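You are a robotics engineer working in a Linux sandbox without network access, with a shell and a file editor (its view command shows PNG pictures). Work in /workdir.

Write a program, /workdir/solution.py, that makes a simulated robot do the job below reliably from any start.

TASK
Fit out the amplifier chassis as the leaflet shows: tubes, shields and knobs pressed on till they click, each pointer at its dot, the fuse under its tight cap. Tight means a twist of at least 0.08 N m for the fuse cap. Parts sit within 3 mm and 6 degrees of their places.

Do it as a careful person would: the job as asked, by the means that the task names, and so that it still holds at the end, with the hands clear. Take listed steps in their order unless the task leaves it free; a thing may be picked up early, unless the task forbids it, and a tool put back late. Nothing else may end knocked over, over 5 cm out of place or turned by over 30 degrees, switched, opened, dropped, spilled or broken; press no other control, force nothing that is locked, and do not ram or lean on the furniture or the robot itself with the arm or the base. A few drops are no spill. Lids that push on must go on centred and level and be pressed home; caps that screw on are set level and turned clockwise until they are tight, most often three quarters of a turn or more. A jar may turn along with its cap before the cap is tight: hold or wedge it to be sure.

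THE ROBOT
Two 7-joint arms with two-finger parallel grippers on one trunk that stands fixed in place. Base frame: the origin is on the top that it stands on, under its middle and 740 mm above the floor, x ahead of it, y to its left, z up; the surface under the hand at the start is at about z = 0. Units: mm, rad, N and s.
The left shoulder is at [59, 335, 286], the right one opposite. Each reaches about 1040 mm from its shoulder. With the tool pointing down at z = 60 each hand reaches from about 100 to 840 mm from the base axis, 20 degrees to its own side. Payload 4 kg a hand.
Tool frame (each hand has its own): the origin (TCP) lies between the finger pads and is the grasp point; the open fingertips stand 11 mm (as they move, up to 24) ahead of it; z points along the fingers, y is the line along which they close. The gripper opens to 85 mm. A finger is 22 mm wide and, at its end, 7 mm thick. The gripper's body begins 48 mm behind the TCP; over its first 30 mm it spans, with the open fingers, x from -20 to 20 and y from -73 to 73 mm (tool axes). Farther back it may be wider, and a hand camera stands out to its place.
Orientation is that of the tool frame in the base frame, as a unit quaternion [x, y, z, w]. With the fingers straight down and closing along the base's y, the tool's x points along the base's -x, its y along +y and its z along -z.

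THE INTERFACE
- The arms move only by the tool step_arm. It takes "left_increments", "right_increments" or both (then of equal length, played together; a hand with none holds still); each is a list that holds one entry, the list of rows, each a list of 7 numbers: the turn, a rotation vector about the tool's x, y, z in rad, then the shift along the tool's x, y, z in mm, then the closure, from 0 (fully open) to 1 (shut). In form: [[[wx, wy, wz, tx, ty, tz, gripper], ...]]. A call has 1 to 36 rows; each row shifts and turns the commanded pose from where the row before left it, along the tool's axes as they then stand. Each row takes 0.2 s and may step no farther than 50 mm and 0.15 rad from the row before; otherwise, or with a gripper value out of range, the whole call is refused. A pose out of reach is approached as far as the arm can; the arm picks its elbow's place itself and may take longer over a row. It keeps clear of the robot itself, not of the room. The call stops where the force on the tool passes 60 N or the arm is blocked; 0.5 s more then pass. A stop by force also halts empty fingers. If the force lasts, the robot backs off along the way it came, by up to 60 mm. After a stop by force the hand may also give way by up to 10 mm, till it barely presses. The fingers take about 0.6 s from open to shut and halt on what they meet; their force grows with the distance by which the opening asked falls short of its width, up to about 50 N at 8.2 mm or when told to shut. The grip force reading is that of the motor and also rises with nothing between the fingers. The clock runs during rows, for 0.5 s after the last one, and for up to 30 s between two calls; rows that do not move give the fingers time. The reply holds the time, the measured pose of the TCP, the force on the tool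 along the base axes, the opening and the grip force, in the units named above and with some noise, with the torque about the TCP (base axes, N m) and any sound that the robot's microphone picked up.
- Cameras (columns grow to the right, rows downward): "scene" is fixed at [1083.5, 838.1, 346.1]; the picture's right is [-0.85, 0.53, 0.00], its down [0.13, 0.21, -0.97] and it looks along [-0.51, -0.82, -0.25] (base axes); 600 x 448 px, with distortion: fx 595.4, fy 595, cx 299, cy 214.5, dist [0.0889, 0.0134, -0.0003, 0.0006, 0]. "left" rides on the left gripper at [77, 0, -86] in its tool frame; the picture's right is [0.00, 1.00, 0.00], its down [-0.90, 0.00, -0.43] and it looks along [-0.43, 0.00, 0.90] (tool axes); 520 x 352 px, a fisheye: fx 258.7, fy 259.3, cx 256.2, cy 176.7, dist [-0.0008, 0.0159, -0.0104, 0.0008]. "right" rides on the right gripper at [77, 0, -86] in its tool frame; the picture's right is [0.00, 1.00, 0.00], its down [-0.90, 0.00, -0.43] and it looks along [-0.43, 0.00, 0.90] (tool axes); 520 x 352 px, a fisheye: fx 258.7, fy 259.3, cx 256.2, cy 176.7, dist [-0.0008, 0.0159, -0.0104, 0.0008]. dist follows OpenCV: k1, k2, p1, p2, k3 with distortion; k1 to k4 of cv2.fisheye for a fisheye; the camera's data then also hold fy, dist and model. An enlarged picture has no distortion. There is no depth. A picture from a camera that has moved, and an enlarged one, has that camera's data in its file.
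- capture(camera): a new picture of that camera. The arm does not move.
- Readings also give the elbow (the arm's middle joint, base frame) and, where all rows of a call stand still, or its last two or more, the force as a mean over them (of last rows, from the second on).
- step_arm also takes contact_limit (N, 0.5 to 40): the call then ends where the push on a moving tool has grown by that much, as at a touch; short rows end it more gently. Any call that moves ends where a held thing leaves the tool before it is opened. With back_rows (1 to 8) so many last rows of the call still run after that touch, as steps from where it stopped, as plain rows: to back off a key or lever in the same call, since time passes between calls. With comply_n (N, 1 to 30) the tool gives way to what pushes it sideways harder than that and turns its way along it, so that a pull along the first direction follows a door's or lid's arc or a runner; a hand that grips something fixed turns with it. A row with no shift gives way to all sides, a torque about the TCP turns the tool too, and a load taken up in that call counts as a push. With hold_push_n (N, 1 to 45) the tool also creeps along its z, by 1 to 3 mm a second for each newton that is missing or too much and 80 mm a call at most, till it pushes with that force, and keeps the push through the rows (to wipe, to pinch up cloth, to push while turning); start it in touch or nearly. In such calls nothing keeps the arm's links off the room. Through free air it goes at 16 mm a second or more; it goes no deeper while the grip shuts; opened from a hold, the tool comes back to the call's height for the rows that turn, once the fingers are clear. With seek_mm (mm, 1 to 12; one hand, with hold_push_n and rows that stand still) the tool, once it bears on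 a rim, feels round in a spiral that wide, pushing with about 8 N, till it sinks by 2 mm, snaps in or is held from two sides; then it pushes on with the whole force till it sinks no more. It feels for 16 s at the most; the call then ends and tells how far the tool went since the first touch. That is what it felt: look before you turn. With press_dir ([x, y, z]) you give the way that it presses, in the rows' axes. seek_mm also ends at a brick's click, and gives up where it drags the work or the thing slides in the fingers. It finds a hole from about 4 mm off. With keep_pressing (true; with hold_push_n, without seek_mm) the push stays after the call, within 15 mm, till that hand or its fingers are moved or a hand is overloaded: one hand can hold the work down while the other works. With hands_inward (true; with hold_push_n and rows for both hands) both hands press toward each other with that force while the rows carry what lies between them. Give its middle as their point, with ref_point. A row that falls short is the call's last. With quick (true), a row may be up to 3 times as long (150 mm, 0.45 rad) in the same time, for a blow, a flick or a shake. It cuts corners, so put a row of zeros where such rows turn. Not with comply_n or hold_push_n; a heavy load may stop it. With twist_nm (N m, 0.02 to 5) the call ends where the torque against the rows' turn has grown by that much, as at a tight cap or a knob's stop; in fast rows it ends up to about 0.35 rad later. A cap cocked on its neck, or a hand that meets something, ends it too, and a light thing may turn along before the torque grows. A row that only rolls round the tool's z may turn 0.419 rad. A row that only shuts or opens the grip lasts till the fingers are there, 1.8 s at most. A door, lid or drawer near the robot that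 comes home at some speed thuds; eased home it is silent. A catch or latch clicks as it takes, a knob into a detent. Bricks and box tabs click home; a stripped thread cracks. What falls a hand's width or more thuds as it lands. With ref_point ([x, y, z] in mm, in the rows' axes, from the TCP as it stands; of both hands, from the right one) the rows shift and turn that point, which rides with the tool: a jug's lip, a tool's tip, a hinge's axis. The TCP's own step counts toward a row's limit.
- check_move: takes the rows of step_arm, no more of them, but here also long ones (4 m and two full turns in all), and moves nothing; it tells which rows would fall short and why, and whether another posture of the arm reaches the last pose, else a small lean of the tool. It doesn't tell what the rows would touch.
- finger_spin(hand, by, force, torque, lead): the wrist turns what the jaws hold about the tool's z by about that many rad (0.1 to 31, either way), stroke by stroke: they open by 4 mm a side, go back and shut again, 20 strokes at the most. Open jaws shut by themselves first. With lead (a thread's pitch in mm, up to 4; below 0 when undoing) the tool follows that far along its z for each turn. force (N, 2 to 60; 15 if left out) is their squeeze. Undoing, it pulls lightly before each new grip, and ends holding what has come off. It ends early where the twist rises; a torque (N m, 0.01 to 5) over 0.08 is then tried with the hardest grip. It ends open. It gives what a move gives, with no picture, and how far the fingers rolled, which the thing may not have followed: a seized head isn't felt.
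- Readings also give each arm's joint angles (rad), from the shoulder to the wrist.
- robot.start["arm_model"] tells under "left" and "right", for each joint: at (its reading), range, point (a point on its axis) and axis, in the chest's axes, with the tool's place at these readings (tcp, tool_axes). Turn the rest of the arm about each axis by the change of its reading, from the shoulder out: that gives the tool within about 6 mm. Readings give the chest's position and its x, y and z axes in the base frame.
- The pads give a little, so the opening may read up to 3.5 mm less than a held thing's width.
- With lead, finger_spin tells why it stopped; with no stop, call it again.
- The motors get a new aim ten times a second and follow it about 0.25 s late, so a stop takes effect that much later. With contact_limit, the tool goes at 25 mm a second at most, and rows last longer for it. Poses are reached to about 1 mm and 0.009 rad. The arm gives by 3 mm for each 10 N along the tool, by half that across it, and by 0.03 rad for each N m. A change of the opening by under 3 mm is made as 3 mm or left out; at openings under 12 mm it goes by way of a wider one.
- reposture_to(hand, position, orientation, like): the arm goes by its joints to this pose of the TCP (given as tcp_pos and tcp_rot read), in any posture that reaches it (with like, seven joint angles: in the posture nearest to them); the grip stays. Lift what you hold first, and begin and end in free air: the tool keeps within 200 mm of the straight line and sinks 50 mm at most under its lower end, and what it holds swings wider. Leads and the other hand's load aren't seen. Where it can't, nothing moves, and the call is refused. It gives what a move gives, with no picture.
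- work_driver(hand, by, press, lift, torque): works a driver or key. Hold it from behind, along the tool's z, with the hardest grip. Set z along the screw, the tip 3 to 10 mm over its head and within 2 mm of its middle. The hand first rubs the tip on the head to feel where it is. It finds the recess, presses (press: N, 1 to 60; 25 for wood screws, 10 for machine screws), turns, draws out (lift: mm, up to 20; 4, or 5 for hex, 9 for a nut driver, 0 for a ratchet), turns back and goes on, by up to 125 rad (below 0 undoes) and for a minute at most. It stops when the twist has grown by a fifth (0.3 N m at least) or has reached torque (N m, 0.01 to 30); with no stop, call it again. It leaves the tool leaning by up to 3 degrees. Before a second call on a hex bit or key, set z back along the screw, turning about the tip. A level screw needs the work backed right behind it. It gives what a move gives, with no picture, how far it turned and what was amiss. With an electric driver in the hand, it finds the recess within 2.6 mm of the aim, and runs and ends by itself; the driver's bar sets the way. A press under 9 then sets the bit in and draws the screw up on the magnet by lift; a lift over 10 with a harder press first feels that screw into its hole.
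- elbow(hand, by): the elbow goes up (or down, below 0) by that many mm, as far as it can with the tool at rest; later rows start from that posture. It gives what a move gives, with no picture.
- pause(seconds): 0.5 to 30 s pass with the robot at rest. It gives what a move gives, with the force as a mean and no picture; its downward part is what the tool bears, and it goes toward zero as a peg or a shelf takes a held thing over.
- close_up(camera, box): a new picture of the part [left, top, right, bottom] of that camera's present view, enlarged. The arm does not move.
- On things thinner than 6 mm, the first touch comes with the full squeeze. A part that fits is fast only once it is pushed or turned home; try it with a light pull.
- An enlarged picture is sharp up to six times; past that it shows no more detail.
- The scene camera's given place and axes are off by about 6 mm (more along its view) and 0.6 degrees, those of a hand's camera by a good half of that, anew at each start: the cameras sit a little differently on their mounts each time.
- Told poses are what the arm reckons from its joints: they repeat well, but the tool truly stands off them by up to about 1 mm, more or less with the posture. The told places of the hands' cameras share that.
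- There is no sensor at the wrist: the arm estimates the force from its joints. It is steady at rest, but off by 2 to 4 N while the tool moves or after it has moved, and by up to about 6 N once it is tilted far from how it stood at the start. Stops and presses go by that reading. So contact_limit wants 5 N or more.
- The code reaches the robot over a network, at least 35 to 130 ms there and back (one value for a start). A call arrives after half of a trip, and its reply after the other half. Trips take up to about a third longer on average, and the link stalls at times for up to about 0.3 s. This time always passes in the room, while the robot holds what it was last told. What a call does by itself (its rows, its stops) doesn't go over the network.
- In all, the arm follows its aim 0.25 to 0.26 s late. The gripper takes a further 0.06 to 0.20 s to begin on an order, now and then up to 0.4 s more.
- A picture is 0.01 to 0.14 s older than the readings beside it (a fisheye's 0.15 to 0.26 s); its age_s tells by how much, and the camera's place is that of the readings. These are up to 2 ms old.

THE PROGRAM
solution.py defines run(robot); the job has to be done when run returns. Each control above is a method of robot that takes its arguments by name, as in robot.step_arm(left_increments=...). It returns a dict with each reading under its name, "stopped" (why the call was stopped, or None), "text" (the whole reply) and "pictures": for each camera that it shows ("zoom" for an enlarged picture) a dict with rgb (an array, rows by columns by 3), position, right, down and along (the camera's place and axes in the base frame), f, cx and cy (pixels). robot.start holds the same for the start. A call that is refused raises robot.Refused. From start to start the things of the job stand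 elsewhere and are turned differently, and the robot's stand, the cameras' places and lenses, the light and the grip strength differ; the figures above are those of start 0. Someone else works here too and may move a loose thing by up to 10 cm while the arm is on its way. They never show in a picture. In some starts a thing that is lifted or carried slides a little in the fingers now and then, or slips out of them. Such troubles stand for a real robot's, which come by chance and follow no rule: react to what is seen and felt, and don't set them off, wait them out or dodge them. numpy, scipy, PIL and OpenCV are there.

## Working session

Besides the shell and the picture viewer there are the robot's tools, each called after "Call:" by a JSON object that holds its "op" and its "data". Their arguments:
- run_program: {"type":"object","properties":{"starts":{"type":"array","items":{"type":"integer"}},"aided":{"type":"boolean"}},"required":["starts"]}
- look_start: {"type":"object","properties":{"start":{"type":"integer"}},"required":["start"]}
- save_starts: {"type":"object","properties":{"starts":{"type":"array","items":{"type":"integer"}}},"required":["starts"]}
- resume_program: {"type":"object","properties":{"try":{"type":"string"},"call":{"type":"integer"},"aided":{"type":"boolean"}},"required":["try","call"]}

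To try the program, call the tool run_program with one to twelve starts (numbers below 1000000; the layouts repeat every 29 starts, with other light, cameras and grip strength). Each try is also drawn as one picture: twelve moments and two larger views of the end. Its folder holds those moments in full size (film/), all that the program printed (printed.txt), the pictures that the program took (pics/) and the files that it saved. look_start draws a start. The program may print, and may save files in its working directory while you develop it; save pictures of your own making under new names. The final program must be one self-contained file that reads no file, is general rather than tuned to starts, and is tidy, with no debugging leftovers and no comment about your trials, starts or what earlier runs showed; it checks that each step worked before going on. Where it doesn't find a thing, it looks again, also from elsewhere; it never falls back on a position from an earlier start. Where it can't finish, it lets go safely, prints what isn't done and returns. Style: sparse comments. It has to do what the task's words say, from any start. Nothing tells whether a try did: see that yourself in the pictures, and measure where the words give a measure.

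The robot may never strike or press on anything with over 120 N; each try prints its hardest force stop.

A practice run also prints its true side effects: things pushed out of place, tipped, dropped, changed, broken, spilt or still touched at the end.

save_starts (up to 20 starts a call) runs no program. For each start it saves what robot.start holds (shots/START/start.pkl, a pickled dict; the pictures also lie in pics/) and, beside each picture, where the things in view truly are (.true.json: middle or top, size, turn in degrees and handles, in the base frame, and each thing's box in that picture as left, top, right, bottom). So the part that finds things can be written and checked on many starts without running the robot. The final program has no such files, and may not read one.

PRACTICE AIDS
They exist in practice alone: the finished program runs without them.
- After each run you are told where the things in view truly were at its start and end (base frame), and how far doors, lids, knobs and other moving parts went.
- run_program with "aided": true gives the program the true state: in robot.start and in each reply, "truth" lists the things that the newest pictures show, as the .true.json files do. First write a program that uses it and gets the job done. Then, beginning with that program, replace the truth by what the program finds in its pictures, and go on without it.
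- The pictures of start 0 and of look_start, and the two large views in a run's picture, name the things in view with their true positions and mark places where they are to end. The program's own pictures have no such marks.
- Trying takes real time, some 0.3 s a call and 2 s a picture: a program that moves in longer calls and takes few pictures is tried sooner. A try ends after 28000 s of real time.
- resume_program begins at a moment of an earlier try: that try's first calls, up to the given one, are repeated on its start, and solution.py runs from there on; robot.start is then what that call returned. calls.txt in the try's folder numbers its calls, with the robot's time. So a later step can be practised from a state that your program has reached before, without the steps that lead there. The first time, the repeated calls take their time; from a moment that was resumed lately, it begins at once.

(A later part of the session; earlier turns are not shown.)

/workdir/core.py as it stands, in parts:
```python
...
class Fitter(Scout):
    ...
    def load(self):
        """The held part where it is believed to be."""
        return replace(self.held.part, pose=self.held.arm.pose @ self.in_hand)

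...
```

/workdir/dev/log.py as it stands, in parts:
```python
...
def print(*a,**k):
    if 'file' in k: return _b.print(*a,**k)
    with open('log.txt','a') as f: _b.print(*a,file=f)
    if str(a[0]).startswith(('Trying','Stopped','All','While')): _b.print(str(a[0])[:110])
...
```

```bash
cd /workdir && cat src/80_job*; cat build.py; ls dev; cat dev/drops.py
```

```text
# ---------------------------------------------------------------- the job

@dataclass
class Step:
    """A part, its place on the chassis, and the heights of its foot on the rim, surely past it, and seated."""
    kind: Kind
    place: tuple
    touch: float
    inside: float
    seated: float
    clicks: bool = True


STEPS = [Step(kind, place, 67.5, 61, 57) for kind, place in zip((RECTIFIER, POWER, POWER), OCTALS)] \
    + [Step(PREAMP, place, 65.5, 61, 58) for place in NOVALS] + [Step(SHIELD, place, 65, 60.5, 57) for place in NOVALS] \
    + [Step(FUSE, HOLDER, 75, 68, 63, False), Step(CAP, HOLDER, 76, 0, 72, False)] \
    + [Step(kind, place, 70.5, 62, 58) for kind, place in zip((RED, BLACK, BLACK, CREAM), SHAFTS)]
THREAD = 950.


class Fitter(Scout):
    """Takes the parts and puts them in."""

    def __init__(self, rig):
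        super().__init__(rig)
        self.held = self.in_hand = self.dropped = None
        self.chassis_moved, self.turned, self.attempts = False, 0., []

    def plan(self, part, seat, thorough):
        ready = not part.tilt or part.lying and part.kind not in KNOBS
        direct = cheapest(plan_seating(arm, part, seat, self.bench.solids(part)) for arm in self.arms if ready)
        if not thorough or self.bench.in_rack(part) or direct and direct.cost < 24:
            return direct
        shift = plan_shift(self.arms, part, seat, self.bench)
        return shift if shift and (not direct or shift.cost < direct.cost + 8) else direct

    def choose(self, step):
        """The plan for the handiest part of the kind that a close look confirms."""
        def effort(part):
            plan, tried = self.plan(part, seat, False), sum(norm(part.middle - point) < 30 for point in self.attempts)
            return (plan.cost if plan else 40) + 100 * max(0.45 - part.score, 0) + 10 * tried + part.floor

        seat = self.bench.chassis @ placed(*step.place, 180, step.seated)
        for part in sorted(self.bench.of_kind(step.kind), key=effort):
            found = self.inspect(part)
            if not found and part.score > 0.45:
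                self.look_round(part.middle)
                raise Trouble(f'a {step.kind.name} is not where it was')
            if plan := found and self.plan(found, seat, True):
                return plan
            if push := found and found.lying and found.score > 0.45 and plan_push(self.arms, found, self.bench):
                self.push(*push)
                self.look_round(found.middle)
                raise Trouble(f'the {step.kind.name} was hemmed in and has been pushed aside')
        self.search()
        raise Trouble(f'no {step.kind.name} could be taken')

    def push(self, arm, start, end):
        self.use(arm)
        arm.grip(0)
        arm.travel(start + LIFT * UP, self.solids())
        if arm.move(start, 5, contact_limit=9):
            arm.move(end, 4, contact_limit=9)
            arm.move(arm.aim + 4 * unit(start.p - end.p))
        arm.rise(LIFT)

    def take(self, plan):
        arm, part, hold = plan.arm, plan.part, plan.hold
        grasp = part.pose @ hold.tool
        self.attempts.append(part.middle)
        self.use(arm)
        arm.grip(hold.opening)
        arm.travel(grasp + LIFT * UP, self.solids())
        self.confirm(arm, part)
        if not arm.move(grasp + 3 * UP, 10, contact_limit=12):
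            arm.shunned.append(grasp)
            raise Trouble(f'the fingers met something over the {part.kind.name}')
        arm.settle(grasp)
        if not hold.width - 4.5 < arm.grip(0) < hold.opening - 5:
            raise Trouble(f'the fingers shut to {arm.gap:.1f} mm on the {part.kind.name}')
        self.bench.loose.remove(part)
        self.in_hand = centred(arm.pose.inverse() @ part.pose, part.kind, hold)
        if not arm.rise(LIFT):
            raise Trouble(f'what was taken for a {part.kind.name} does not come up')
        self.held = plan
        self.check_grip()

    def confirm(self, arm, part):
        """Makes sure that the part under the hand has not been moved."""
        view, screens = arm.look(part.middle, 70), self.bench.screens
        if view.shows(part.balls[0], screens).mean() > 0.6:
            if agreement([view], part.kind, part.pose[None], 3, screens)[0][0] < 0.35 * part.score:
                raise Trouble(f'the {part.kind.name} has been moved')

    def gripping(self):
        return self.held.arm.gap > self.held.hold.width - 4.5

    def check_grip(self):
        if not self.gripping():
            raise Trouble(f'the {self.held.part.kind.name} slipped out')

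    def load(self):
        """The held part where it is believed to be."""
        return replace(self.held.part, pose=self.held.arm.pose @ self.in_hand)

    def carry(self, goal, height):
        """Brings the held part that high over the goal."""
        arm = self.held.arm
        arm.travel(goal @ self.in_hand.inverse() + height * UP, self.solids(), Part(self.held.part.kind, self.in_hand).balls)
        self.check_grip()

    def let_go(self, pose, parts):
        plan, self.held = self.held, None
        plan.arm.move(Pose(plan.arm.pose.p, plan.arm.aim.R), still=1)
        plan.arm.grip(plan.hold.opening)
        parts.append(part := replace(plan.part, pose=pose, score=1., certainty=plan.part.certainty or 0.1))
        plan.arm.rise(max(2 * part.middle[2] - part.floor + 45 - plan.arm.pose.p[2], LIFT))

    def lay_down(self, goal):
        arm, part = self.held.arm, replace(self.held.part, pose=goal)
        self.carry(goal, LIFT)
        if self.bench.in_rack(part):
            self.enter(goal, RACK_TOP, RACK_TOP - 3)
        else:
            arm.move(goal @ self.in_hand.inverse() + 10 * UP, 12)
            arm.move(arm.aim - 13 * UP, 2.5, still=1, contact_limit=7)
        self.check_grip()
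        self.let_go(goal, self.bench.loose)

    def enter(self, goal, touch, inside):
        """Gets the foot of the held part past a rim at the height touch; above the height inside it feels for the hole."""
        arm = self.held.arm
        for width in (5, 7, 10):
            if arm.move(goal @ self.in_hand.inverse() + (touch - goal.p[2] + 5) * UP, 10, contact_limit=10):
                arm.settle(arm.aim)
                arm.move(arm.aim - (self.load().pose.p[2] - goal.p[2] + 3) * UP, 2.5, still=1, contact_limit=7)
            self.check_grip()
            if self.load().pose.p[2] < inside or arm.feel_for_hole(width):
                return True
        return False

    def check_chassis(self, view):
        """Makes sure that the chassis under the hand has not been moved."""
        chassis = self.bench.chassis
        hiding = self.tall_things(chassis) + self.load().solids
        if view.shows(chassis.apply(CHASSIS_EDGES[0]) + UP, hiding).sum() > 80:
            frame, share = fit_edges(view, chassis, CHASSIS_EDGES, hiding)
            if share < 0.4 or norm(frame.p - chassis.p) > 3:
                self.chassis_moved = True
                raise Trouble('the chassis has been moved')

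    def press_in(self, step):
        arm, seat, part = self.held.arm, self.held.goal, self.held.part
        self.carry(seat, rise_over(step.kind))
        view = arm.look(seat.p, 130)
        self.check_chassis(view)
        if step.kind in KNOBS:
            self.in_hand = self.in_hand @ placed(0, 0, pointer_turn([view], self.load()))
        heard = len(self.rig.sounds)
        for inside in (step.inside, 0):
            if not self.enter(seat, step.touch, inside):
                break
            if step.clicks and not self.rig.clicked(heard):
                arm.press(46)
            self.check_grip()
            if self.rig.clicked(heard) if step.clicks else self.load().pose.p[2] < step.seated + 7:
                return self.let_go(seat, self.bench.fitted)
        if arm.rise(rise_over(step.kind)):
            part.certainty = -1
            raise Trouble(f'the {step.kind.name} would not go in')
        self.let_go(seat, self.bench.fitted)

    def tighten(self, cap):
        """Turns the cap clockwise about its axis, stroke by stroke, till several strokes running are stopped early."""
        arm, hold, sweep = plan_strokes(self.arms, cap, self.bench.solids(cap))
        self.use(arm)
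        arm.grip(hold.opening)
        arm.travel(cap.pose @ hold.tool + LIFT * UP, self.solids())
        stalls, most = 0, self.turned + 2 * THREAD
        while stalls < (3 if self.turned > THREAD else 8):
            if self.turned > most:
                raise Trouble('the fuse cap does not get tight')
            axis = cap.pose - min(self.turned / 360, 3) * UP
            poses = [axis @ placed(0, 0, -angle) @ hold.tool for angle in np.linspace(0, sweep, int(sweep / 6) + 1)]
            if not arm.move(poses[0], 10, contact_limit=12):
                raise Trouble('the fingers met something over the fuse cap')
            arm.settle(poses[0])
            if abs(arm.grip(hold.width - 6) - hold.width) > 4:
                self.dropped, self.turned = self.bench.fitted.pop(), 0.
                raise Trouble('the fuse cap is not on its holder')
            free = arm.follow(poses[1:], twist_nm=0.25 + 0.04 * stalls * (self.turned < THREAD))
            done = wrap(poses[0].yaw - arm.pose.yaw)
            self.turned, stalls = self.turned + done, 0 if free or done > 30 else stalls + 1
            arm.grip(hold.opening)
            arm.follow([pose for pose in poses if wrap(poses[0].yaw - pose.yaw) < done][:0:-1])
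        arm.rise(LIFT)

    def free_hands(self):
        """Puts back what is held, or else lowers it onto whatever is under it, and gets the hands clear."""
        try:
            if self.held and self.gripping():
                self.lay_down(self.held.part.pose)
        except Trouble:
            if self.held and self.gripping():
                self.held.arm.move(self.held.arm.aim - self.load().floor * UP, 5, still=1, contact_limit=7)
        if self.held:
            self.dropped, self.held = self.load(), None
        for arm in self.busy:
            if arm.opening < max(arm.gap - 2, 1):
                arm.grip(float(np.clip(arm.gap + 10, 30, OPEN)))
            if arm.pose.p[2] < 150:
                arm.rise(LIFT)

    def recover(self):
        """Frees the hands after a mishap, and looks for what has been dropped or moved."""
        self.free_hands()
        if self.chassis_moved:
            self.bench.move_chassis(self.find_chassis())
            self.measure_chassis()
            self.chassis_moved = False
        if lost := self.dropped:
            self.bench.fallen.add(lost.kind)
            known = len(self.bench.of_kind(lost.kind))
            self.look_round(lost.middle)
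            self.dropped = None
            if len(self.bench.of_kind(lost.kind)) <= known:
                self.search()

    def persist(self, action, rounds):
        """Repeats the action, with a recovery after each mishap, till it returns True."""
        mishap = None
        for _ in range(rounds):
            try:
                if mishap:
                    self.recover()
                mishap = None
                if action():
                    return
            except Trouble as trouble:
                mishap = trouble
                print(f'Trying again: {trouble}.')
        raise Trouble(mishap or 'it takes too many tries')

    def advance(self, number):
        """Brings the step with this number one move further; True once it is done."""
        step, fitted = STEPS[number], self.bench.fitted
        if len(fitted) == number:
            plan = self.choose(step)
            self.take(plan)
            if not plan.seats:
                return self.lay_down(plan.goal)
            self.press_in(step)
        if step.kind is CAP:
            self.tighten(fitted[-1])
        return True

    def withdraw(self):
        """Leaves the hands empty and away from the work."""
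        for action in [self.free_hands] + [partial(self.park, arm) for arm in self.busy]:
            try:
                action()
            except Trouble as trouble:
                print(f'While withdrawing: {trouble}.')


def run(robot):
    fitter, done = Fitter(Rig(robot)), 0
    try:
        fitter.persist(fitter.start, 3)
        for done in range(len(STEPS)):
            fitter.persist(partial(fitter.advance, done), 14)
        print('All parts are fitted.')
    except Trouble as trouble:
        print(f'Stopped: {trouble}. Not done: {", ".join(step.kind.name for step in STEPS[done:])}.')
    fitter.withdraw()
import glob,sys
src=''.join(open(f).read() for f in sorted(glob.glob('/workdir/src/*.py')))
open('/workdir/core.py','w').write(src)
for f in sys.argv[1:]: src+='\n\n'+open('/workdir/dev/'+f+'.py').read()
open('/workdir/solution.py','w').write(src.rstrip()+'\n')
drops.py
drops.txt
fusedata.py
hooks.py
log.py
phys.py
res.txt
resume.py
survey.py
_CFG=eval(open('/workdir/dev/drops.txt').read())
STEPS[:]=[STEPS[i] for i in _CFG['steps']]
_rng=np.random.default_rng(_CFG.get('seed',0));_drops={}
_carry2=Fitter.carry
def carry(self,goal,h):
    n=len(self.bench.fitted);arm=self.held.arm
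    if _drops.get(n,0)<_CFG['per'] and not self.held.part.tilt*(self.held.part.kind.length<30):
        if not _drops: globals()['_rng']=np.random.default_rng(int(self.bench.chassis.p[0]+self.bench.chassis.p[1])+_CFG.get('seed',0))
        _drops[n]=_drops.get(n,0)+1;f=_rng.choice(_CFG['where'])
        if f>0:
            r=np.array(arm.route(goal@self.in_hand.inverse()+h*UP,self.solids(),Part(self.held.part.kind,self.in_hand).balls,3))
            L=np.r_[0,np.cumsum(np.abs(np.diff(r,axis=0)).max(1))];s=f*L[-1];q=np.array([np.interp(s,L,c) for c in r.T]);r=[*r[L<s],q]
            for a,b in zip(r,r[1:]): arm.swing(a,b)
        else:
            t=arm.aim;arm.move(Pose(t.p+_rng.uniform(0,25)*UP,t.R@turn('y',_rng.uniform(-25,25))))
        print('   INJECT',f);arm.grip(self.held.hold.opening+4);arm.follow([],still=3);arm.grip(0);self.check_grip()
    _carry2(self,goal,h)
Fitter.carry=carry
_persist=Fitter.persist
def persist(self,action,rounds):
    try: _persist(self,action,min(rounds,_CFG.get('rounds',10)))
    except Trouble as t:
        if not hasattr(action,'args'): raise
        n=action.args[0];print('Stopped step',n,t);self.free_hands();self.dropped=None
        if len(self.bench.fitted)==n: self.bench.fitted.append(Part(STEPS[n].kind,placed(0,0,0,-500)))
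Fitter.persist=persist
if not _CFG.get('tighten'): Fitter.tighten=lambda self,cap:None
for _k in (RECTIFIER,POWER,PREAMP,SHIELD):
    if _k not in [s.kind for s in STEPS]:
        pass
_levels=Bench.levels
def levels(self):
    for z,c,k in _levels(self):
        yield z,c,[q for q in k if not self.fallen or q in [s.kind for s in STEPS] or q.short or q is SHIELD]
Bench.levels=levels
```

```bash
cd /workdir && cat dev/log.py dev/hooks.py; cat ev.py; cat t53.py t56.py; cat off.py
```

```text
import builtins as _b,time as _time
def print(*a,**k):
    if 'file' in k: return _b.print(*a,**k)
    with open('log.txt','a') as f: _b.print(*a,file=f)
    if str(a[0]).startswith(('Trying','Stopped','All','While')): _b.print(str(a[0])[:110])
def _true(rig,kind,near):
    names={'fuse':'cartridge fuse'};n=names.get(kind.name,kind.name.replace(' knob',' pointer knob'))
    L=[t for t in rig.last_truth or [] if t['name']==n]
    return min(L,key=lambda t:norm(vec(*t['centre'])-near),default=None)
def _err(f,label,pose,kind):
    m=pose.at(0,0,kind.length/2);t=_true(f.rig,kind,m)
    if t:
        e=t['centre']-m;tl=np.degrees(np.arccos(pose.z[2].clip(-1,1)));yw=round(wrap(t['yaw']+90-pose.yaw)) if kind in KNOBS else 0
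        print(f'   [{label}]',kind.name,e.round(1),'tilt',t['tilt'],'/',round(float(tl),1),'yaw',yw,'!!' if norm(e)>3.2 or abs(t['tilt']-tl)>3 or abs(yw)>4 else '')
def _note(self,p): self.rig.note=(p.kind.name,p.pose.p.tolist(),p.pose.R.tolist())
_confirm=Fitter.confirm
def confirm(self,arm,part):
    _note(self,part);_err(self,'pick',part.pose,part.kind);_confirm(self,arm,part);self.rig.note=None
Fitter.confirm=confirm
_take=Fitter.take
def take(self,plan):
    print(' ',self.rig.count,plan.part.kind.name,plan.arm.side,'seat' if plan.seats else f'shift to {plan.goal.p[:2].round()}',plan.part.middle.round(),plan.part.tilt,'cost',round(plan.cost),'score',round(plan.part.score,2));return _take(self,plan)
Fitter.take=take
_carry=Fitter.carry
def carry(self,goal,h):
    _carry(self,goal,h);p=self.load();_err(self,'held',p.pose,p.kind);_note(self,p)
Fitter.carry=carry
_let=Fitter.let_go
def let_go(self,pose,parts):
    print('   release off',(self.load().pose.p-pose.p).round(1));return _let(self,pose,parts)
Fitter.let_go=let_go
_feel=Arm.feel_for_hole
def feel(self,w):
    z=self.pose.p[2];r=_feel(self,w);print('   SEEK',self.rig.count,w,r);return r
Arm.feel_for_hole=feel
_follow=Arm.follow
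def follow(self,poses,still=0,**o):
    y=self.pose.yaw;r=_follow(self,poses,still,**o)
    if 'twist_nm' in o: print('   stroke',round(wrap(y-self.pose.yaw)),r,self.reading('moment'),[(t['centre'][2],t['yaw']) for t in self.rig.last_truth or [] if t['name']=='fuse cap'])
    return r
Arm.follow=follow
_recover=Fitter.recover
def recover(self):
    p=self.held and not self.gripping() and self.load()
    if p: print('   DROP',self.rig.count,p.kind.name,'from',self.held.part.middle.round(),'at',p.middle.round(),'seats',self.held.seats)
    self.rig.seen={};_recover(self)
    if p: print('   dropped now',[(t['centre'],t['tilt']) for t in self.rig.seen.values() if t['name'].replace('pointer ','').replace('cartridge ','')==p.kind.name],'seen',[(q.middle.round().tolist(),q.tilt,round(float(q.score),2)) for q in self.bench.of_kind(p.kind)])
Fitter.recover=recover
_fit=Fitter.advance;_last=[None]
def advance(self,n):
    self.rig.note=None
    if n<len(self.bench.fitted)-1: return True
    if n!=_last[0]: print(f'== {STEPS[n].kind.name} call {self.rig.count} cpu {_time.process_time():.0f}')
    _last[0]=n
    return _fit(self,n)
Fitter.advance=advance
def _dump(self,name):
    b=self.bench;P=lambda p:(p.p,p.R)
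    _pk.dump(dict(chassis=P(b.chassis),rack=P(b.rack),leaflets=[P(f) for f in b.leaflets],away=b.clutter[0].away.astype('f4'),origin=b.sheet.origin,top=b.top,bare=b.bare,stand=b.stand,foreign=b.foreign,fallen=[k.name for k in b.fallen],
        loose=[(p.kind.name,P(p.pose),p.score,p.area) for p in b.loose],fitted=[(p.kind.name,P(p.pose),1,0) for p in b.fitted],
        arms=[(a.side,a.mount_error,a.bench_colour,P(a.mount)) for a in self.arms],call=self.rig.count,n=_n[0]),open(name,'wb'))
_choose=Fitter.choose
def choose(self,step):
    _dump(self,f's{self.rig.count:04d}.pkl');return _choose(self,step)
Fitter.choose=choose
_inspect=Fitter.inspect
def inspect(self,part):
    _note(self,part);r=_inspect(self,part);self.rig.note=None
    if r is None: print('   not confirmed',part.kind.name,part.middle.round(),round(part.score,2),'view',_n[0],[(p.kind.name,p.middle.round(),round(p.score,2)) for p in self.bench.loose if norm(p.middle-part.middle)<60])
    return r
Fitter.inspect=inspect
_search=Fitter.search
def search(self):
    print('   SEARCH',self.rig.count,_n[0]);_search(self)
Fitter.search=search
import pickle as _pk
_n=[0];_look=Arm.look
def look(self,*a,**k):
    v=_look(self,*a,**k);_n[0]+=1
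    import inspect
    tag=inspect.stack()[1].function
    _pk.dump(dict(pic=v.lens,side=self.side,gap=float(self.reading('finger_gap')),err=self.mount_error,mount=(self.mount.p,self.mount.R),tag=tag,truth=self.rig.last_truth,note=getattr(self.rig,'note',None)),open(f'v{_n[0]:03d}.pkl','wb'))
    v.n=_n[0]
    return v
Arm.look=look
_call=Rig.call
def call(self,name,**k):
    try: r=_call(self,name,**k)
    except Refusal as e:
        print('  REFUSED',getattr(self,'count',0),np.round(k.get('position',0)),np.round(k.get('like',0),2),self.reply[k.get('hand','left')+'_joint angles'],e);raise
    if hasattr(self,'seen'): self.seen.update({(t['name'],tuple(np.round(np.array(t['centre'])/15))):t for t in r.get('truth') or []})
    self.last_truth=r.get('truth');self.count=getattr(self,'count',0)+1
    extra=[l[:160] for l in r['text'].split('\n') if not l.startswith(('left_','right_','time','chest','taken')) and 'joints allow' not in l and 'times; it' not in l]
    if name in('step_arm','reposture_to','finger_spin'):
        h=k.get('hand') or ('left' if 'left_increments' in k else 'right');a=self.arms[h=='right']
        q=r[h+'_joint angles']
        with open('moves.txt','a') as f: print(self.count,name[:4],h[0],r['time'],r[h+'_tcp_pos'],'e',(a.pose.p-(a.aim.p if name=='step_arm' else k.get('position',a.aim.p))).round(1).tolist(),'F',r[h+'_contact_force'],'Mz',round(float(a.pose.z@r[h+'_moment']),2),'gap',r[h+'_finger_gap'],'q',[round(x,1) for x in q],('dq',round(float(np.abs(np.subtract(q,k['like'])).max()),2)) if 'like' in k else '',extra or '',file=f)
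    extra=[e[:70] for e in extra if 'changed by as much' not in e and 'snap' not in e and 'sank and' not in e and 'push on' not in e]
    if extra: print('  call',self.count,extra)
    return r
Rig.call=call

_MODEL={'left': {'at': [-0.13701, 0.27576, -0.68836, 1.57813, 0.17733, 1.35228, 2.5693], 'range': [[-3.05433, 3.05433], [-2.19911, 2.19911], [-3.05433, 3.05433], [0.03491, 2.53073], [-3.05433, 3.05433], [-2.04204, 2.04204], [-3.05433, 3.05433]], 'point': [[60.0, 330.0, -128.3], [59.3, 335.3, 0.0], [115.1, 349.5, 202.5], [168.7, 351.9, 406.0], [336.6, 236.4, 361.8], [423.5, 180.3, 338.8], [423.2, 180.1, 171.3]], 'axis': [[0.0, 0.0, -1.0], [-0.1365, 0.9906, 0.0], [0.2697, 0.0372, 0.9622], [0.5001, 0.8485, -0.1729], [0.8209, -0.5281, -0.2173], [0.5409, 0.8411, -0.0007], [-0.0008, -0.0003, -1.0]], 'slides': [False, False, False, False, False, False, False], 'tcp': [423.1, 180.1, 29.3], 'tool_axes': [[-1.0, -0.0008, 0.0008], [-0.0008, 1.0, -0.0003], [-0.0008, -0.0003, -1.0]]}, 'right': {'at': [-0.13596, 0.27088, -0.72955, 1.40098, 0.17959, 1.53694, 2.56075], 'range': [[-3.05433, 3.05433], [-2.19911, 2.19911], [-3.05433, 3.05433], [0.03491, 2.53073], [-3.05433, 3.05433], [-2.04204, 2.04204], [-3.05433, 3.05433]], 'point': [[60.0, -330.0, -128.3], [59.3, -335.3, 0.0], [114.2, -349.3, 202.7], [166.5, -351.6, 406.6], [337.2, -232.0, 400.7], [425.6, -173.7, 397.1], [425.6, -173.6, 229.7]], 'axis': [[0.0, 0.0, 1.0], [0.1355, 0.9908, 0.0], [-0.2651, 0.0363, -0.9635], [-0.5352, 0.8257, 0.1783], [-0.8353, -0.5487, 0.0337], [-0.5491, 0.8358, -0.0002], [-0.0003, 0.0001, 1.0]], 'slides': [False, False, False, False, False, False, False], 'tcp': [425.6, -173.6, 87.6], 'tool_axes': [[-1.0, -0.0005, -0.0003], [-0.0005, 1.0, -0.0001], [0.0003, -0.0001, -1.0]]}}
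_init=Rig.__init__
def init(self,robot):
    self.last_truth=robot.start.get('truth')
    if robot.start['time']>0:
        st=dict(robot.pause(seconds=0.5));st['arm_model']=_MODEL
        st['pictures']={s:robot.capture(camera=s)['pictures'][s] for s in('left','right')}
        robot.start=st;self.resumed=True
    _init(self,robot)
    if hasattr(self,'resumed'):
        for a in self.arms: a.opening=0. if a.reading('grasp_force')>20 else float(min(85,a.reading('finger_gap')))
Rig.__init__=init
"""short event list of runs"""
import sys,glob,re
for d in sys.argv[1:]:
    L=open(d+'/log.txt').read().splitlines();print('#',d,len([l for l in L if l.startswith('==')]),'steps; shifts',len([l for l in L if 'shift to' in l]),'seeks',len([l for l in L if 'SEEK' in l]),'refused',len([l for l in L if 'REFUSED' in l]),'strokes',sum(int(l.split()[1]) for l in L if 'stroke' in l),[l for l in L if l.startswith('==')][-1:])
    for l in L:
        if re.search(r'!!|DROP|dropped|SEARCH|not conf|Trying|Stopped|SEEK.*False|stopped \(|heard',l) and 'twist' not in l: print('   ',l.strip()[:170])
"""groups of examine views with state, for fallen short parts"""
from off import *
import sys,time
SM={'fuse cap':CAP,'red pointer knob':RED,'black pointer knob':BLACK,'cream pointer knob':CREAM}
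def groups(d):
    S=[(pickle.load(open(f,'rb'))['n'],f) for f in sorted(glob.glob(d+'/s[0-9]*.pkl'))]
    G=[];last=None
    for f in sorted(glob.glob(d+'/v*.pkl')):
        try: dd=pickle.load(open(f,'rb'))
        except Exception: continue
        if dd['tag']!='examine': last=None;continue
        p=dd['pic'];T=told_pose(p)@nudge(dd['err']);ray=T.R@vec((260-p['cx'])/p['f'],(260-p['cy'])/p['f'],1);c=T.p+ray*(15-T.p[2])/ray[2]
        rad=260/p['f']*norm(T.p-c);n=int(f[-7:-4]);k=3 if rad>160 else 2
        if last is not None and len(G[-1][1])<G[-1][3] and norm(last-c)<60 and G[-1][3]==k: G[-1][1].append(f);G[-1][2].append(c)
        else: G.append([max([s for s in S if s[0]<n],default=S[0])[1],[f],[c],k])
        last=c
    return [(s,fs,np.mean(cs,0),k) for s,fs,cs,k in G if len(fs)==k]
def setup_group(g):
    F=load_state(g[0]);V=[load_view(f,F.rig,True) for f in g[1]]
    T={(t['name'],*t['centre']):t for v in V for t in v.d['truth'] or [] if t['name'] in SM}
    return F,V,list(T.values())
if __name__=='__main__':
  for d in sys.argv[1:]:
    seen=set()
    for g in groups(d):
        F,V,T=setup_group(g);b=F.bench;R=135 if g[3]==3 else 40
        for t in T:
            P=vec(*t['centre']);key=(t['name'],*(P/8).round(),t['tilt'],g[3])
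            if norm((P-g[2])[:2])<R and t['tilt']>10 and key not in seen:
                seen.add(key);kind=SM[t['name']];floor=0 if P[2]<30 else 54
                u=fit_part(V,kind,vec(*P[:2],0),0,b.screens,floor=floor)
                tr=[traced(V,kind,u.middle,tl,floor) for tl in(0,90,180)];best=max(tr,key=lambda p:p.score)
                print(d[-2:],g[3],kind.name[:5],t['tilt'],floor,f'upright {u.score:.2f} off {norm((u.middle-P)[:2]):.1f} ptr {pointer(V,u)[0]:.2f} |',*[f'{p.score:.2f}' for p in tr],'OK' if abs(best.tilt-t['tilt'])<30 else 'WRONG',(best.middle-P).round(1),f'colour {agreement(V,kind,best.pose[None],3,b.screens)[0][0]:.2f}',flush=True)
from t53 import *
from t49 import crop
TRUE={1:(745,187,23),2:(737,-241,23),6:(689,253,71),13:(719,148,23),21:(747,-211,36),27:(675,173,23)}
if __name__=='__main__':
  ims=[]
  for s,P in TRUE.items():
    G=groups(f'runs/037_start{s}');print(s,[(g[1][0][-7:-4],g[3]) for g in G])
    for g in G[1:]:
        F,V,T=setup_group(g)
        for v in V:
            im=crop(v,vec(*P),45,240);cv2.putText(im,f'{s}',(2,12),0,.4,(255,255,255));ims.append(im)
    while len(ims)%5: ims.append(np.zeros((240,240,3),'u1'))
  mont(ims,'v/m.png',5,1)
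import pickle,glob,json,numpy as np,cv2,types,os
from core import *
from mont import mont
np.set_printoptions(precision=2,suppress=True,linewidth=200)
class FakeRobot:
    class Refused(Exception): pass
    def __init__(s,start): s.start=start
def rig_of(s):
    return Rig(FakeRobot(pickle.load(open(f'/workdir/shots/{s%29}/start.pkl','rb'))))
def load_view(f,rig,own_err=False):
    d=pickle.load(open(f,'rb'));arm=rig.arms[d['side']=='right']
    rig.reply=dict(rig.reply);rig.reply[d['side']+'_finger_gap']=d['gap']
    if own_err: arm.mount_error=d['err']
    v=View(d['pic'],arm);v.d=d;v.name=f;return v
def views(s,rig=None):
    rig=rig or rig_of(s)
    return rig,[load_view(f,rig) for f in sorted(glob.glob(f'/workdir/ds/{s}/v*.pkl'))]
def truth(s):
    out={}
    L=[t for f in sorted(glob.glob(f'/workdir/ds/{s}/v*.pkl')) for t in pickle.load(open(f,'rb'))['truth'] or []]
    for t in L: out[(t['name'],tuple(t['centre']))]=t
    return list(out.values())
def true_chassis(s):
    t=[t for t in truth(s) if 'chassis' in t['name']][0]
    return placed(*t['centre'][:2],t['yaw']-90)@placed(1.2,0)
def bgr(v): return np.ascontiguousarray(v.lens['rgb'][...,::-1]).copy()
def draw_pts(im,v,P,c=(0,255,0),k=1):
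    for q in v.project(np.array(P,float).reshape(-1,3)):
        if np.isfinite(q).all() and np.abs(q).max()<3000: cv2.circle(im,tuple(int(x) for x in np.round((q+.5)*k-.5)),0,c,-1)
def draw_box(im,v,b,c=(0,255,0),k=1):
    C=b.corners()
    for i in range(8):
        for j in (1,2,4):
            if not i&j: draw_pts(im,v,np.linspace(C[i],C[i|j],40),c,k)
ERRS=pickle.load(open('/workdir/errs.pkl','rb')) if os.path.exists('/workdir/errs.pkl') else {}
def setup(s):
    rig,V=views(s);C=true_chassis(s)
    for a in rig.arms:
        a.mount_error=ERRS.get((s,a.side),np.zeros(6))
        mine=[v for v in V if v.arm is a]
        if mine: a.bench_colour=bench_colour(mine[0],C)
    return rig,V,C
KINDS={'rectifier tube':RECTIFIER,'power tube':POWER,'preamp tube':PREAMP,'tube shield':SHIELD,'cartridge fuse':FUSE,'fuse cap':CAP,'red pointer knob':RED,'black pointer knob':BLACK,'cream pointer knob':CREAM}
def true_parts(s):
    out=[]
    for t in truth(s):
        k=KINDS.get(t['name'])
        if k: 
            c=np.array(t['centre'])
            if not any(o[0] is k and norm(o[1]-c)<8 for o in out): out.append((k,c,k.length>40 and c[2]<20,t))
    return out
def replay(d):
    s=int(d.rstrip('/').split('start')[-1]);rig=rig_of(s)
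    V=[load_view(f,rig) for f in sorted(glob.glob(d+'/v*.pkl'))]
    for v in V:
        v.arm.mount=Pose(*v.d['mount'])
    C=true_chassis(s%29)
    for a in rig.arms:
        mine=[v for v in V if v.arm is a and v.d['tag']=='sweep']
        if mine:
            a.bench_colour=bench_colour(mine[0],C)
            later=[v for v in V if v.arm is a and v.d['err'].any()]
            if later: a.mount_error=later[0].d['err']
            else: calibrate(a,[v for v in V if v.arm is a and v.d['tag']=='calibrate'],C,chassis_solids(C)[1:5])
    S=[v for v in V if v.d['tag']=='sweep' and not v.d['err'].any()]
    return s,rig,V,C,[v for v in S if v.lens.get('model')=='fisheye'],[v for v in S if v.lens.get('model')!='fisheye']
KN={k.name:k for k in KINDS.values()}
def load_state(f):
    d=pickle.load(open(f,'rb'));s=int(f.split('start')[-1].split('/')[0]);rig=rig_of(s);F=Fitter(rig)
    b=F.bench=Bench(Pose(*d['chassis']));b.sheet=Sheet((200,1000),d['origin'][1]+vec(0,1400-1e-3),4)
    b.rack=Pose(*d['rack']);b.leaflets=[Pose(*x) for x in d['leaflets']];b.top,b.bare,b.stand=d['top'],d['bare'],d['stand']
    b.clutter=[Clutter(b.sheet,d['away']<1)]
    b.loose,b.fitted=([Part(KN[n],Pose(*p),sc,a) for n,p,sc,a in d[k]] for k in('loose','fitted'))
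    b.foreign=d.get('foreign',(b.sheet.xy[...,0]<380));b.fallen={KN[n] for n in d.get('fallen',[])}
    F.arms=[]
    for side,err,col,m in d['arms']:
        a=rig.arms[side=='right'];a.mount_error,a.bench_colour,a.mount=err,col,Pose(*m);F.arms.append(a)
    F.d=d;return F
def put(arm,tool,gap=85.):
    r=arm.rig.reply=dict(arm.rig.reply);q=arm.solve(tool)
    r[arm.side+'_tcp_pos']=tool.p;r[arm.side+'_tcp_rot']=Rotation.from_matrix(tool.R).as_quat();r[arm.side+'_joint angles']=q;r[arm.side+'_finger_gap']=gap;arm.aim=tool
def noted(v):
    n=v.d['note'];return n and Part(KN[n[0]],Pose(np.array(n[1]),np.array(n[2])))
def truth_near(v,p,r=10):
    n={'fuse':'cartridge fuse'}.get(p.kind.name,p.kind.name.replace(' knob',' pointer knob'))
    T=[t for t in v.d['truth'] or [] if t['name']==n and norm(np.array(t['centre'])-p.middle)<r];return T[0] if T else None
```

```bash
cd /workdir && cp -r src /tmp/src_037 && python3 build.py hooks log && python3 -c "
import ast;ast.parse(open('solution.py').read());print('ok')"
```

```text
ok
```

Call:
{"op": "run_program", "data": {"starts": [315,294,305,297], "aided": true}}

```text
start 315: the program ran to its end; ended at 1542 s after 836 calls; force stops 0; side effects: none; picture: runs/038_start315/film.png
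truly, at the start (base frame, mm): amplifier chassis middle [678.0, 0.0, 58.0], turned 88.0 degrees; cartridge fuse middle [751.0, -263.0, 22.0], turned 90.0 degrees; rectifier tube middle [479.0, -202.0, 16.0], turned -108.0 degrees; power tube middle [542.0, -373.0, 17.0], turned 91.0 degrees; power tube middle [644.0, -234.0, 54.0], turned 90.0 degrees; preamp tube middle [655.0, -428.0, 11.0], turned -96.0 degrees; preamp tube middle [709.0, -292.0, 41.0], turned 90.0 degrees; preamp tube middle [709.0, -234.0, 41.0], turned 90.0 degrees; tube shield middle [588.0, 301.0, 15.0], turned 58.0 degrees; tube shield middle [367.0, 334.0, 15.0], turned 11.0 degrees; tube shield middle [509.0, 373.0, 15.0], turned 10.0 degrees; fuse cap middle [783.0, 302.0, 12.0], turned 178.0 degrees; red pointer knob middle [759.0, 351.0, 9.0], turned 171.0 degrees; black pointer knob middle [719.0, 275.0, 9.0], turned 135.0 degrees; black pointer knob middle [673.0, 343.0, 9.0], turned 56.0 degrees; cream pointer knob middle [670.0, 218.0, 9.0], turned 47.0 degrees
truly, at the end (base frame, mm): amplifier chassis middle [678.0, 0.0, 58.0], turned 88.0 degrees; rectifier tube middle [620.0, -58.0, 95.0], turned 110.0 degrees; power tube middle [623.0, 62.0, 101.0], turned -126.0 degrees; power tube middle [622.0, 2.0, 101.0], turned 88.0 degrees; preamp tube middle [682.0, 90.0, 86.0], turned 138.0 degrees; preamp tube middle [680.0, 30.0, 86.0], turned 108.0 degrees; preamp tube middle [679.0, -30.0, 86.0], turned 108.0 degrees; tube shield middle [680.0, 30.0, 89.0], turned 68.0 degrees; tube shield middle [679.0, -30.0, 89.0], turned -56.0 degrees; tube shield middle [682.0, 90.0, 89.0], turned 119.0 degrees; fuse cap middle [686.0, -125.0, 81.0], turned 178.0 degrees; red pointer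 knob middle [733.0, -91.0, 67.0], turned 88.0 degrees; black pointer knob middle [735.0, -31.0, 67.0], turned 89.0 degrees; black pointer knob middle [736.0, 29.0, 67.0], turned 89.0 degrees; cream pointer knob middle [738.0, 89.0, 67.0], turned 87.0 degrees; pickup leaflet middle [423.0, -480.0, 133.0], turned -90.0 degrees
All parts are fitted.

start 294: the program ran to its end; ended at 1668 s after 882 calls; force stops 0; side effects: pickup leaflet was pushed out of place; picture: runs/038_start294/film.png
truly, at the start (base frame, mm): amplifier chassis middle [700.0, 70.0, 58.0], turned 90.0 degrees; cartridge fuse middle [772.0, -206.0, 22.0], turned 90.0 degrees; rectifier tube middle [665.0, -235.0, 48.0], turned 90.0 degrees; power tube middle [669.0, -369.0, 16.0], turned -13.0 degrees; power tube middle [608.0, -169.0, 16.0], turned 18.0 degrees; preamp tube middle [730.0, -293.0, 41.0], turned 90.0 degrees; preamp tube middle [730.0, -235.0, 41.0], turned 90.0 degrees; preamp tube middle [703.0, -138.0, 11.0], turned 93.0 degrees; tube shield middle [749.0, 295.0, 15.0], turned -62.0 degrees; tube shield middle [572.0, 348.0, 32.0], turned 98.0 degrees; tube shield middle [530.0, 451.0, 32.0], turned 55.0 degrees; fuse cap middle [819.0, 324.0, 12.0], turned 71.0 degrees; red pointer knob middle [695.0, 379.0, 9.0], turned 114.0 degrees; black pointer knob middle [830.0, 274.0, 9.0], turned 82.0 degrees; black pointer knob middle [753.0, 370.0, 9.0], turned -163.0 degrees; cream pointer knob middle [647.0, 295.0, 9.0], turned -117.0 degrees
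truly, at the end (base frame, mm): amplifier chassis middle [700.0, 70.0, 58.0], turned 90.0 degrees; rectifier tube middle [644.0, 10.0, 95.0], turned 140.0 degrees; power tube middle [644.0, 70.0, 101.0], turned 79.0 degrees; power tube middle [644.0, 130.0, 101.0], turned 101.0 degrees; preamp tube middle [702.0, 40.0, 86.0], turned 28.0 degrees; preamp tube middle [702.0, 100.0, 86.0], turned 120.0 degrees; preamp tube middle [702.0, 160.0, 86.0], turned 118.0 degrees; tube shield middle [702.0, 160.0, 89.0], turned -177.0 degrees; tube shield middle [702.0, 40.0, 89.0], turned 19.0 degrees; tube shield middle [702.0, 100.0, 89.0], turned -35.0 degrees; fuse cap middle [712.0, -55.0, 81.0], turned 26.0 degrees; red pointer knob middle [758.0, -20.0, 67.0], turned 90.0 degrees; black pointer knob middle [758.0, 100.0, 67.0], turned 90.0 degrees; black pointer knob middle [758.0, 40.0, 67.0], turned 90.0 degrees; cream pointer knob middle [758.0, 160.0, 67.0], turned 90.0 degrees; pickup leaflet middle [473.0, -493.0, 133.0], turned -94.0 degrees
Trying again: the arm was held up on its way.
All parts are fitted.

start 305: the program ran to its end; ended at 2273 s after 1304 calls; force stops 0; side effects: none; picture: runs/038_start305/film.png
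truly, at the start (base frame, mm): amplifier chassis middle [587.0, 476.0, 58.0], turned 88.0 degrees; cartridge fuse middle [695.0, 208.0, 22.0], turned 94.0 degrees; rectifier tube middle [512.0, 132.0, 16.0], turned -89.0 degrees; power tube middle [595.0, 114.0, 54.0], turned 94.0 degrees; power tube middle [433.0, 252.0, 16.0], turned -29.0 degrees; preamp tube middle [586.0, 20.0, 11.0], turned 75.0 degrees; preamp tube middle [656.0, 176.0, 41.0], turned 94.0 degrees; preamp tube middle [651.0, 234.0, 41.0], turned 94.0 degrees; tube shield middle [642.0, 746.0, 32.0], turned 87.0 degrees; tube shield middle [525.0, 790.0, 32.0], turned 97.0 degrees; tube shield middle [395.0, 831.0, 15.0], turned -16.0 degrees; fuse cap middle [711.0, 794.0, 12.0], turned -65.0 degrees; red pointer knob middle [516.0, 722.0, 9.0], turned 136.0 degrees; black pointer knob middle [713.0, 714.0, 9.0], turned 45.0 degrees; black pointer knob middle [607.0, 809.0, 9.0], turned 100.0 degrees; cream pointer knob middle [573.0, 721.0, 9.0], turned -32.0 degrees
truly, at the end (base frame, mm): 
Trying again: the arm was held up on its way.
Trying again: no black knob could be taken.
Trying again: no black knob could be taken.
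Trying again: no black knob could be taken.
Trying again: no black knob could be taken.
Trying again: no black knob could be taken.
Trying again: no black knob could be taken.
Trying again: no black knob could be taken.
Trying again: no black knob could be taken.
Trying again: no black knob could be taken.
Trying again: no black knob could be taken.
Trying again: no black knob could be taken.
Trying again: no black knob could be taken.
Trying again: a black knob is not where it was.
Trying again: no black knob could be taken.
Stopped: no black knob could be taken. Not done: black knob, cream knob.

start 297: the program ran to its end; ended at 2120 s after 1082 calls; force stops 0; side effects: none; picture: runs/038_start297/film.png
truly, at the start (base frame, mm): amplifier chassis middle [745.0, 72.0, 58.0], turned 89.0 degrees; cartridge fuse middle [808.0, -219.0, 22.0], turned 83.0 degrees; rectifier tube middle [599.0, -290.0, 16.0], turned -51.0 degrees; power tube middle [634.0, -353.0, 16.0], turned 31.0 degrees; power tube middle [603.0, -176.0, 16.0], turned -38.0 degrees; preamp tube middle [700.0, -387.0, 11.0], turned 101.0 degrees; preamp tube middle [763.0, -243.0, 41.0], turned 83.0 degrees; preamp tube middle [770.0, -185.0, 41.0], turned 83.0 degrees; tube shield middle [593.0, 354.0, 15.0], turned 32.0 degrees; tube shield middle [455.0, 386.0, 15.0], turned -176.0 degrees; tube shield middle [522.0, 407.0, 15.0], turned 84.0 degrees; fuse cap middle [794.0, 374.0, 12.0], turned 106.0 degrees; red pointer knob middle [725.0, 360.0, 9.0], turned 111.0 degrees; black pointer knob middle [740.0, 294.0, 9.0], turned 52.0 degrees; black pointer knob middle [697.0, 431.0, 9.0], turned 148.0 degrees; cream pointer knob middle [610.0, 297.0, 9.0],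 turned -99.0 degrees
truly, at the end (base frame, mm): amplifier chassis middle [745.0, 72.0, 58.0], turned 89.0 degrees; rectifier tube middle [688.0, 14.0, 95.0], turned 79.0 degrees; power tube middle [689.0, 74.0, 101.0], turned 148.0 degrees; power tube middle [691.0, 134.0, 101.0], turned 80.0 degrees; preamp tube middle [750.0, 162.0, 86.0], turned 118.0 degrees; preamp tube middle [747.0, 42.0, 86.0], turned 79.0 degrees; preamp tube middle [748.0, 102.0, 86.0], turned 29.0 degrees; tube shield middle [748.0, 102.0, 89.0], turned 114.0 degrees; tube shield middle [750.0, 162.0, 89.0], turned 99.0 degrees; tube shield middle [747.0, 42.0, 89.0], turned 139.0 degrees; fuse cap middle [754.0, -53.0, 81.0], turned 58.0 degrees; red pointer knob middle [801.0, -19.0, 67.0], turned 89.0 degrees; black pointer knob middle [804.0, 101.0, 67.0], turned 89.0 degrees; black pointer knob middle [803.0, 41.0, 67.0], turned 89.0 degrees; cream pointer knob middle [806.0, 161.0, 67.0], turned 87.0 degrees; pickup leaflet middle [474.0, -430.0, 133.0], turned -90.0 degrees
Trying again: the fingers shut to 0.0 mm on the black knob.
Trying again: a black knob is not where it was.
All parts are fitted.
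```

```bash
cd /workdir; python3 ev.py runs/038_start{315,294,305,297} | cut -c1-220
```

```text
# runs/038_start315 15 steps; shifts 4 seeks 6 refused 2 strokes 1119 ['== cream knob call 796 cpu 118']
    SEEK 565 5 False
    SEEK 572 7 False
# runs/038_start294 15 steps; shifts 5 seeks 2 refused 1 strokes 1105 ['== cream knob call 825 cpu 124']
    call 483 ['stopped (left hand): the held thing left the tool; the commanded pose ']
    Trying again: the arm was held up on its way.
    DROP 483 tube shield from [582. 409.  15.] at [645. 355.  84.] seats True
    dropped now [([653.0, 393.0, 15.0], 90), ([702.0, 40.0, 89.0], 0), ([702.0, 100.0, 89.0], 0)] seen [([654.0, 394.0, 15.0], 90, 0.8)]
# runs/038_start305 14 steps; shifts 2 seeks 6 refused 0 strokes 1102 ['== black knob call 648 cpu 94']
    [pick] rectifier tube [ 1.  -3.2  0.1] tilt 93 / 92.0 yaw 0 !!
    SEEK 439 5 False
    SEEK 445 7 False
    call 608 ['stopped (left hand): the held thing left the tool; the commanded pose ']
    Trying again: the arm was held up on its way.
    DROP 608 black knob from [606. 809.  10.] at [650. 706.  82.] seats True
    dropped now [] seen [([712.0, 715.0, 10.0], 0, 0.7), ([635.0, 713.0, 10.0], 180, 0.63)]
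    SEARCH 656 92
    Trying again: no black knob could be taken.
    SEARCH 704 112
    Trying again: no black knob could be taken.
    SEARCH 753 132
    Trying again: no black knob could be taken.
    SEARCH 801 152
    Trying again: no black knob could be taken.
    SEARCH 850 172
    Trying again: no black knob could be taken.
    SEARCH 899 192
    Trying again: no black knob could be taken.
    SEARCH 947 212
    Trying again: no black knob could be taken.
    SEARCH 996 232
    Trying again: no black knob could be taken.
    SEARCH 1044 252
    Trying again: no black knob could be taken.
    SEARCH 1092 272
    Trying again: no black knob could be taken.
    SEARCH 1141 292
    Trying again: no black knob could be taken.
    SEARCH 1189 312
    Trying again: no black knob could be taken.
    not confirmed black knob [404. 569.  12.] 0.5 view 334 []
    Trying again: a black knob is not where it was.
    SEARCH 1261 339
    Trying again: no black knob could be taken.
    Stopped: no black knob could be taken. Not done: black knob, cream knob.
# runs/038_start297 15 steps; shifts 12 seeks 4 refused 6 strokes 1104 ['== cream knob call 1039 cpu 285']
    SEEK 395 5 False
    [held] tube shield [-0.6  2.2 -3.2] tilt 2 / 0.1 yaw 0 !!
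    Trying again: the fingers shut to 0.0 mm on the black knob.
    not confirmed black knob [742. 293.  10.] 0.79 view 125 []
    Trying again: a black knob is not where it was.
```

```bash
cd /workdir && export OMP_NUM_THREADS=1 OPENBLAS_NUM_THREADS=1; cat > t57.py <<'E'
import pickle,glob,sys
d=sys.argv[1];last={}
for f in sorted(glob.glob(d+'/v*.pkl')):
    dd=pickle.load(open(f,'rb'))
    for t in dd['truth'] or []:
        if 'leaflet' in t['name'] or 'chassis' in t['name'] or 'rack' in t['name']:
            k=(t['name'],);v=(t['centre'],t['yaw'])
            if last.get(k)!=v: print(f[-8:],dd['tag'],t['name'],v);last[k]=v
E
python3 t57.py runs/038_start294; grep -n REFUSED runs/038_start294/log.txt; head -30 runs/038_start294/log.txt
```

```text
v001.pkl find_chassis amplifier chassis ([700.0, 70.0, 58.0], 90.0)
66:  REFUSED 514 [697. 168. 275.] [ 0.05  0.65  0.    1.17 -0.5   1.08 -1.96] [-0.625, 1.093, -0.005, 1.401, -1.122, 1.246, 2.457] reposture_to was refused: it found no way there; nothing moved
== rectifier tube call 92 cpu 40
  101 rectifier tube right seat [ 665. -236.   48.] 0 cost 8 score 0.5
   [pick] rectifier tube [0.1 0.8 0. ] tilt 0 / 0.0 yaw 0 
   [held] rectifier tube [-0.4  0.4 -0.3] tilt 0 / 0.1 yaw 0 
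   release off [0.2 0.1 0. ]
== power tube call 129 cpu 44
  135 power tube right shift to [400. 268.] [ 670. -371.   16.] 90 cost 25 score 0.59
   [pick] power tube [-1.   1.6  0.1] tilt 92 / 92.0 yaw 0 
   [held] power tube [-0.1  0.5  0.3] tilt 92 / 91.7 yaw 0 
   release off [-0.1  0.2 -0.1]
  168 power tube left seat [392. 309.  16.] 90 cost 10 score 0.54
   [pick] power tube [-1.   2.7  0.1] tilt 92 / 92.0 yaw 0 
   [held] power tube [0.  0.7 1.4] tilt 0 / 0.1 yaw 0 
   release off [ 0.2 -0.3 -1.9]
== power tube call 190 cpu 59
  200 power tube right shift to [384. 268.] [ 608. -172.   16.] 90 cost 35 score 0.48
   [pick] power tube [0.  2.6 0.1] tilt 92 / 92.0 yaw 0 
   [held] power tube [ 0.2  2.  -2.3] tilt 90 / 92.1 yaw 0 
   release off [0.1 0.1 2.4]
  229 power tube left seat [392. 312.  16.] 90 cost 11 score 0.56
   [pick] power tube [0.  1.7 0.1] tilt 92 / 92.0 yaw 0 
   [held] power tube [ 0.2  0.4 -2.1] tilt 1 / 0.2 yaw 0 
   release off [ 0.4 -0.6  1.7]
== preamp tube call 253 cpu 74
  262 preamp tube right seat [ 730. -294.   40.] 0 cost 9 score 0.6
   [pick] preamp tube [0.2 0.8 0.5] tilt 0 / 0.0 yaw 0 
   [held] preamp tube [-0.1  0.3  0.2] tilt 0 / 0.2 yaw 0 
   release off [-0.1  0.3 -0. ]
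== preamp tube call 287 cpu 76
  294 preamp tube right seat [ 730. -236.   40.] 0 cost 10 score 0.61
```

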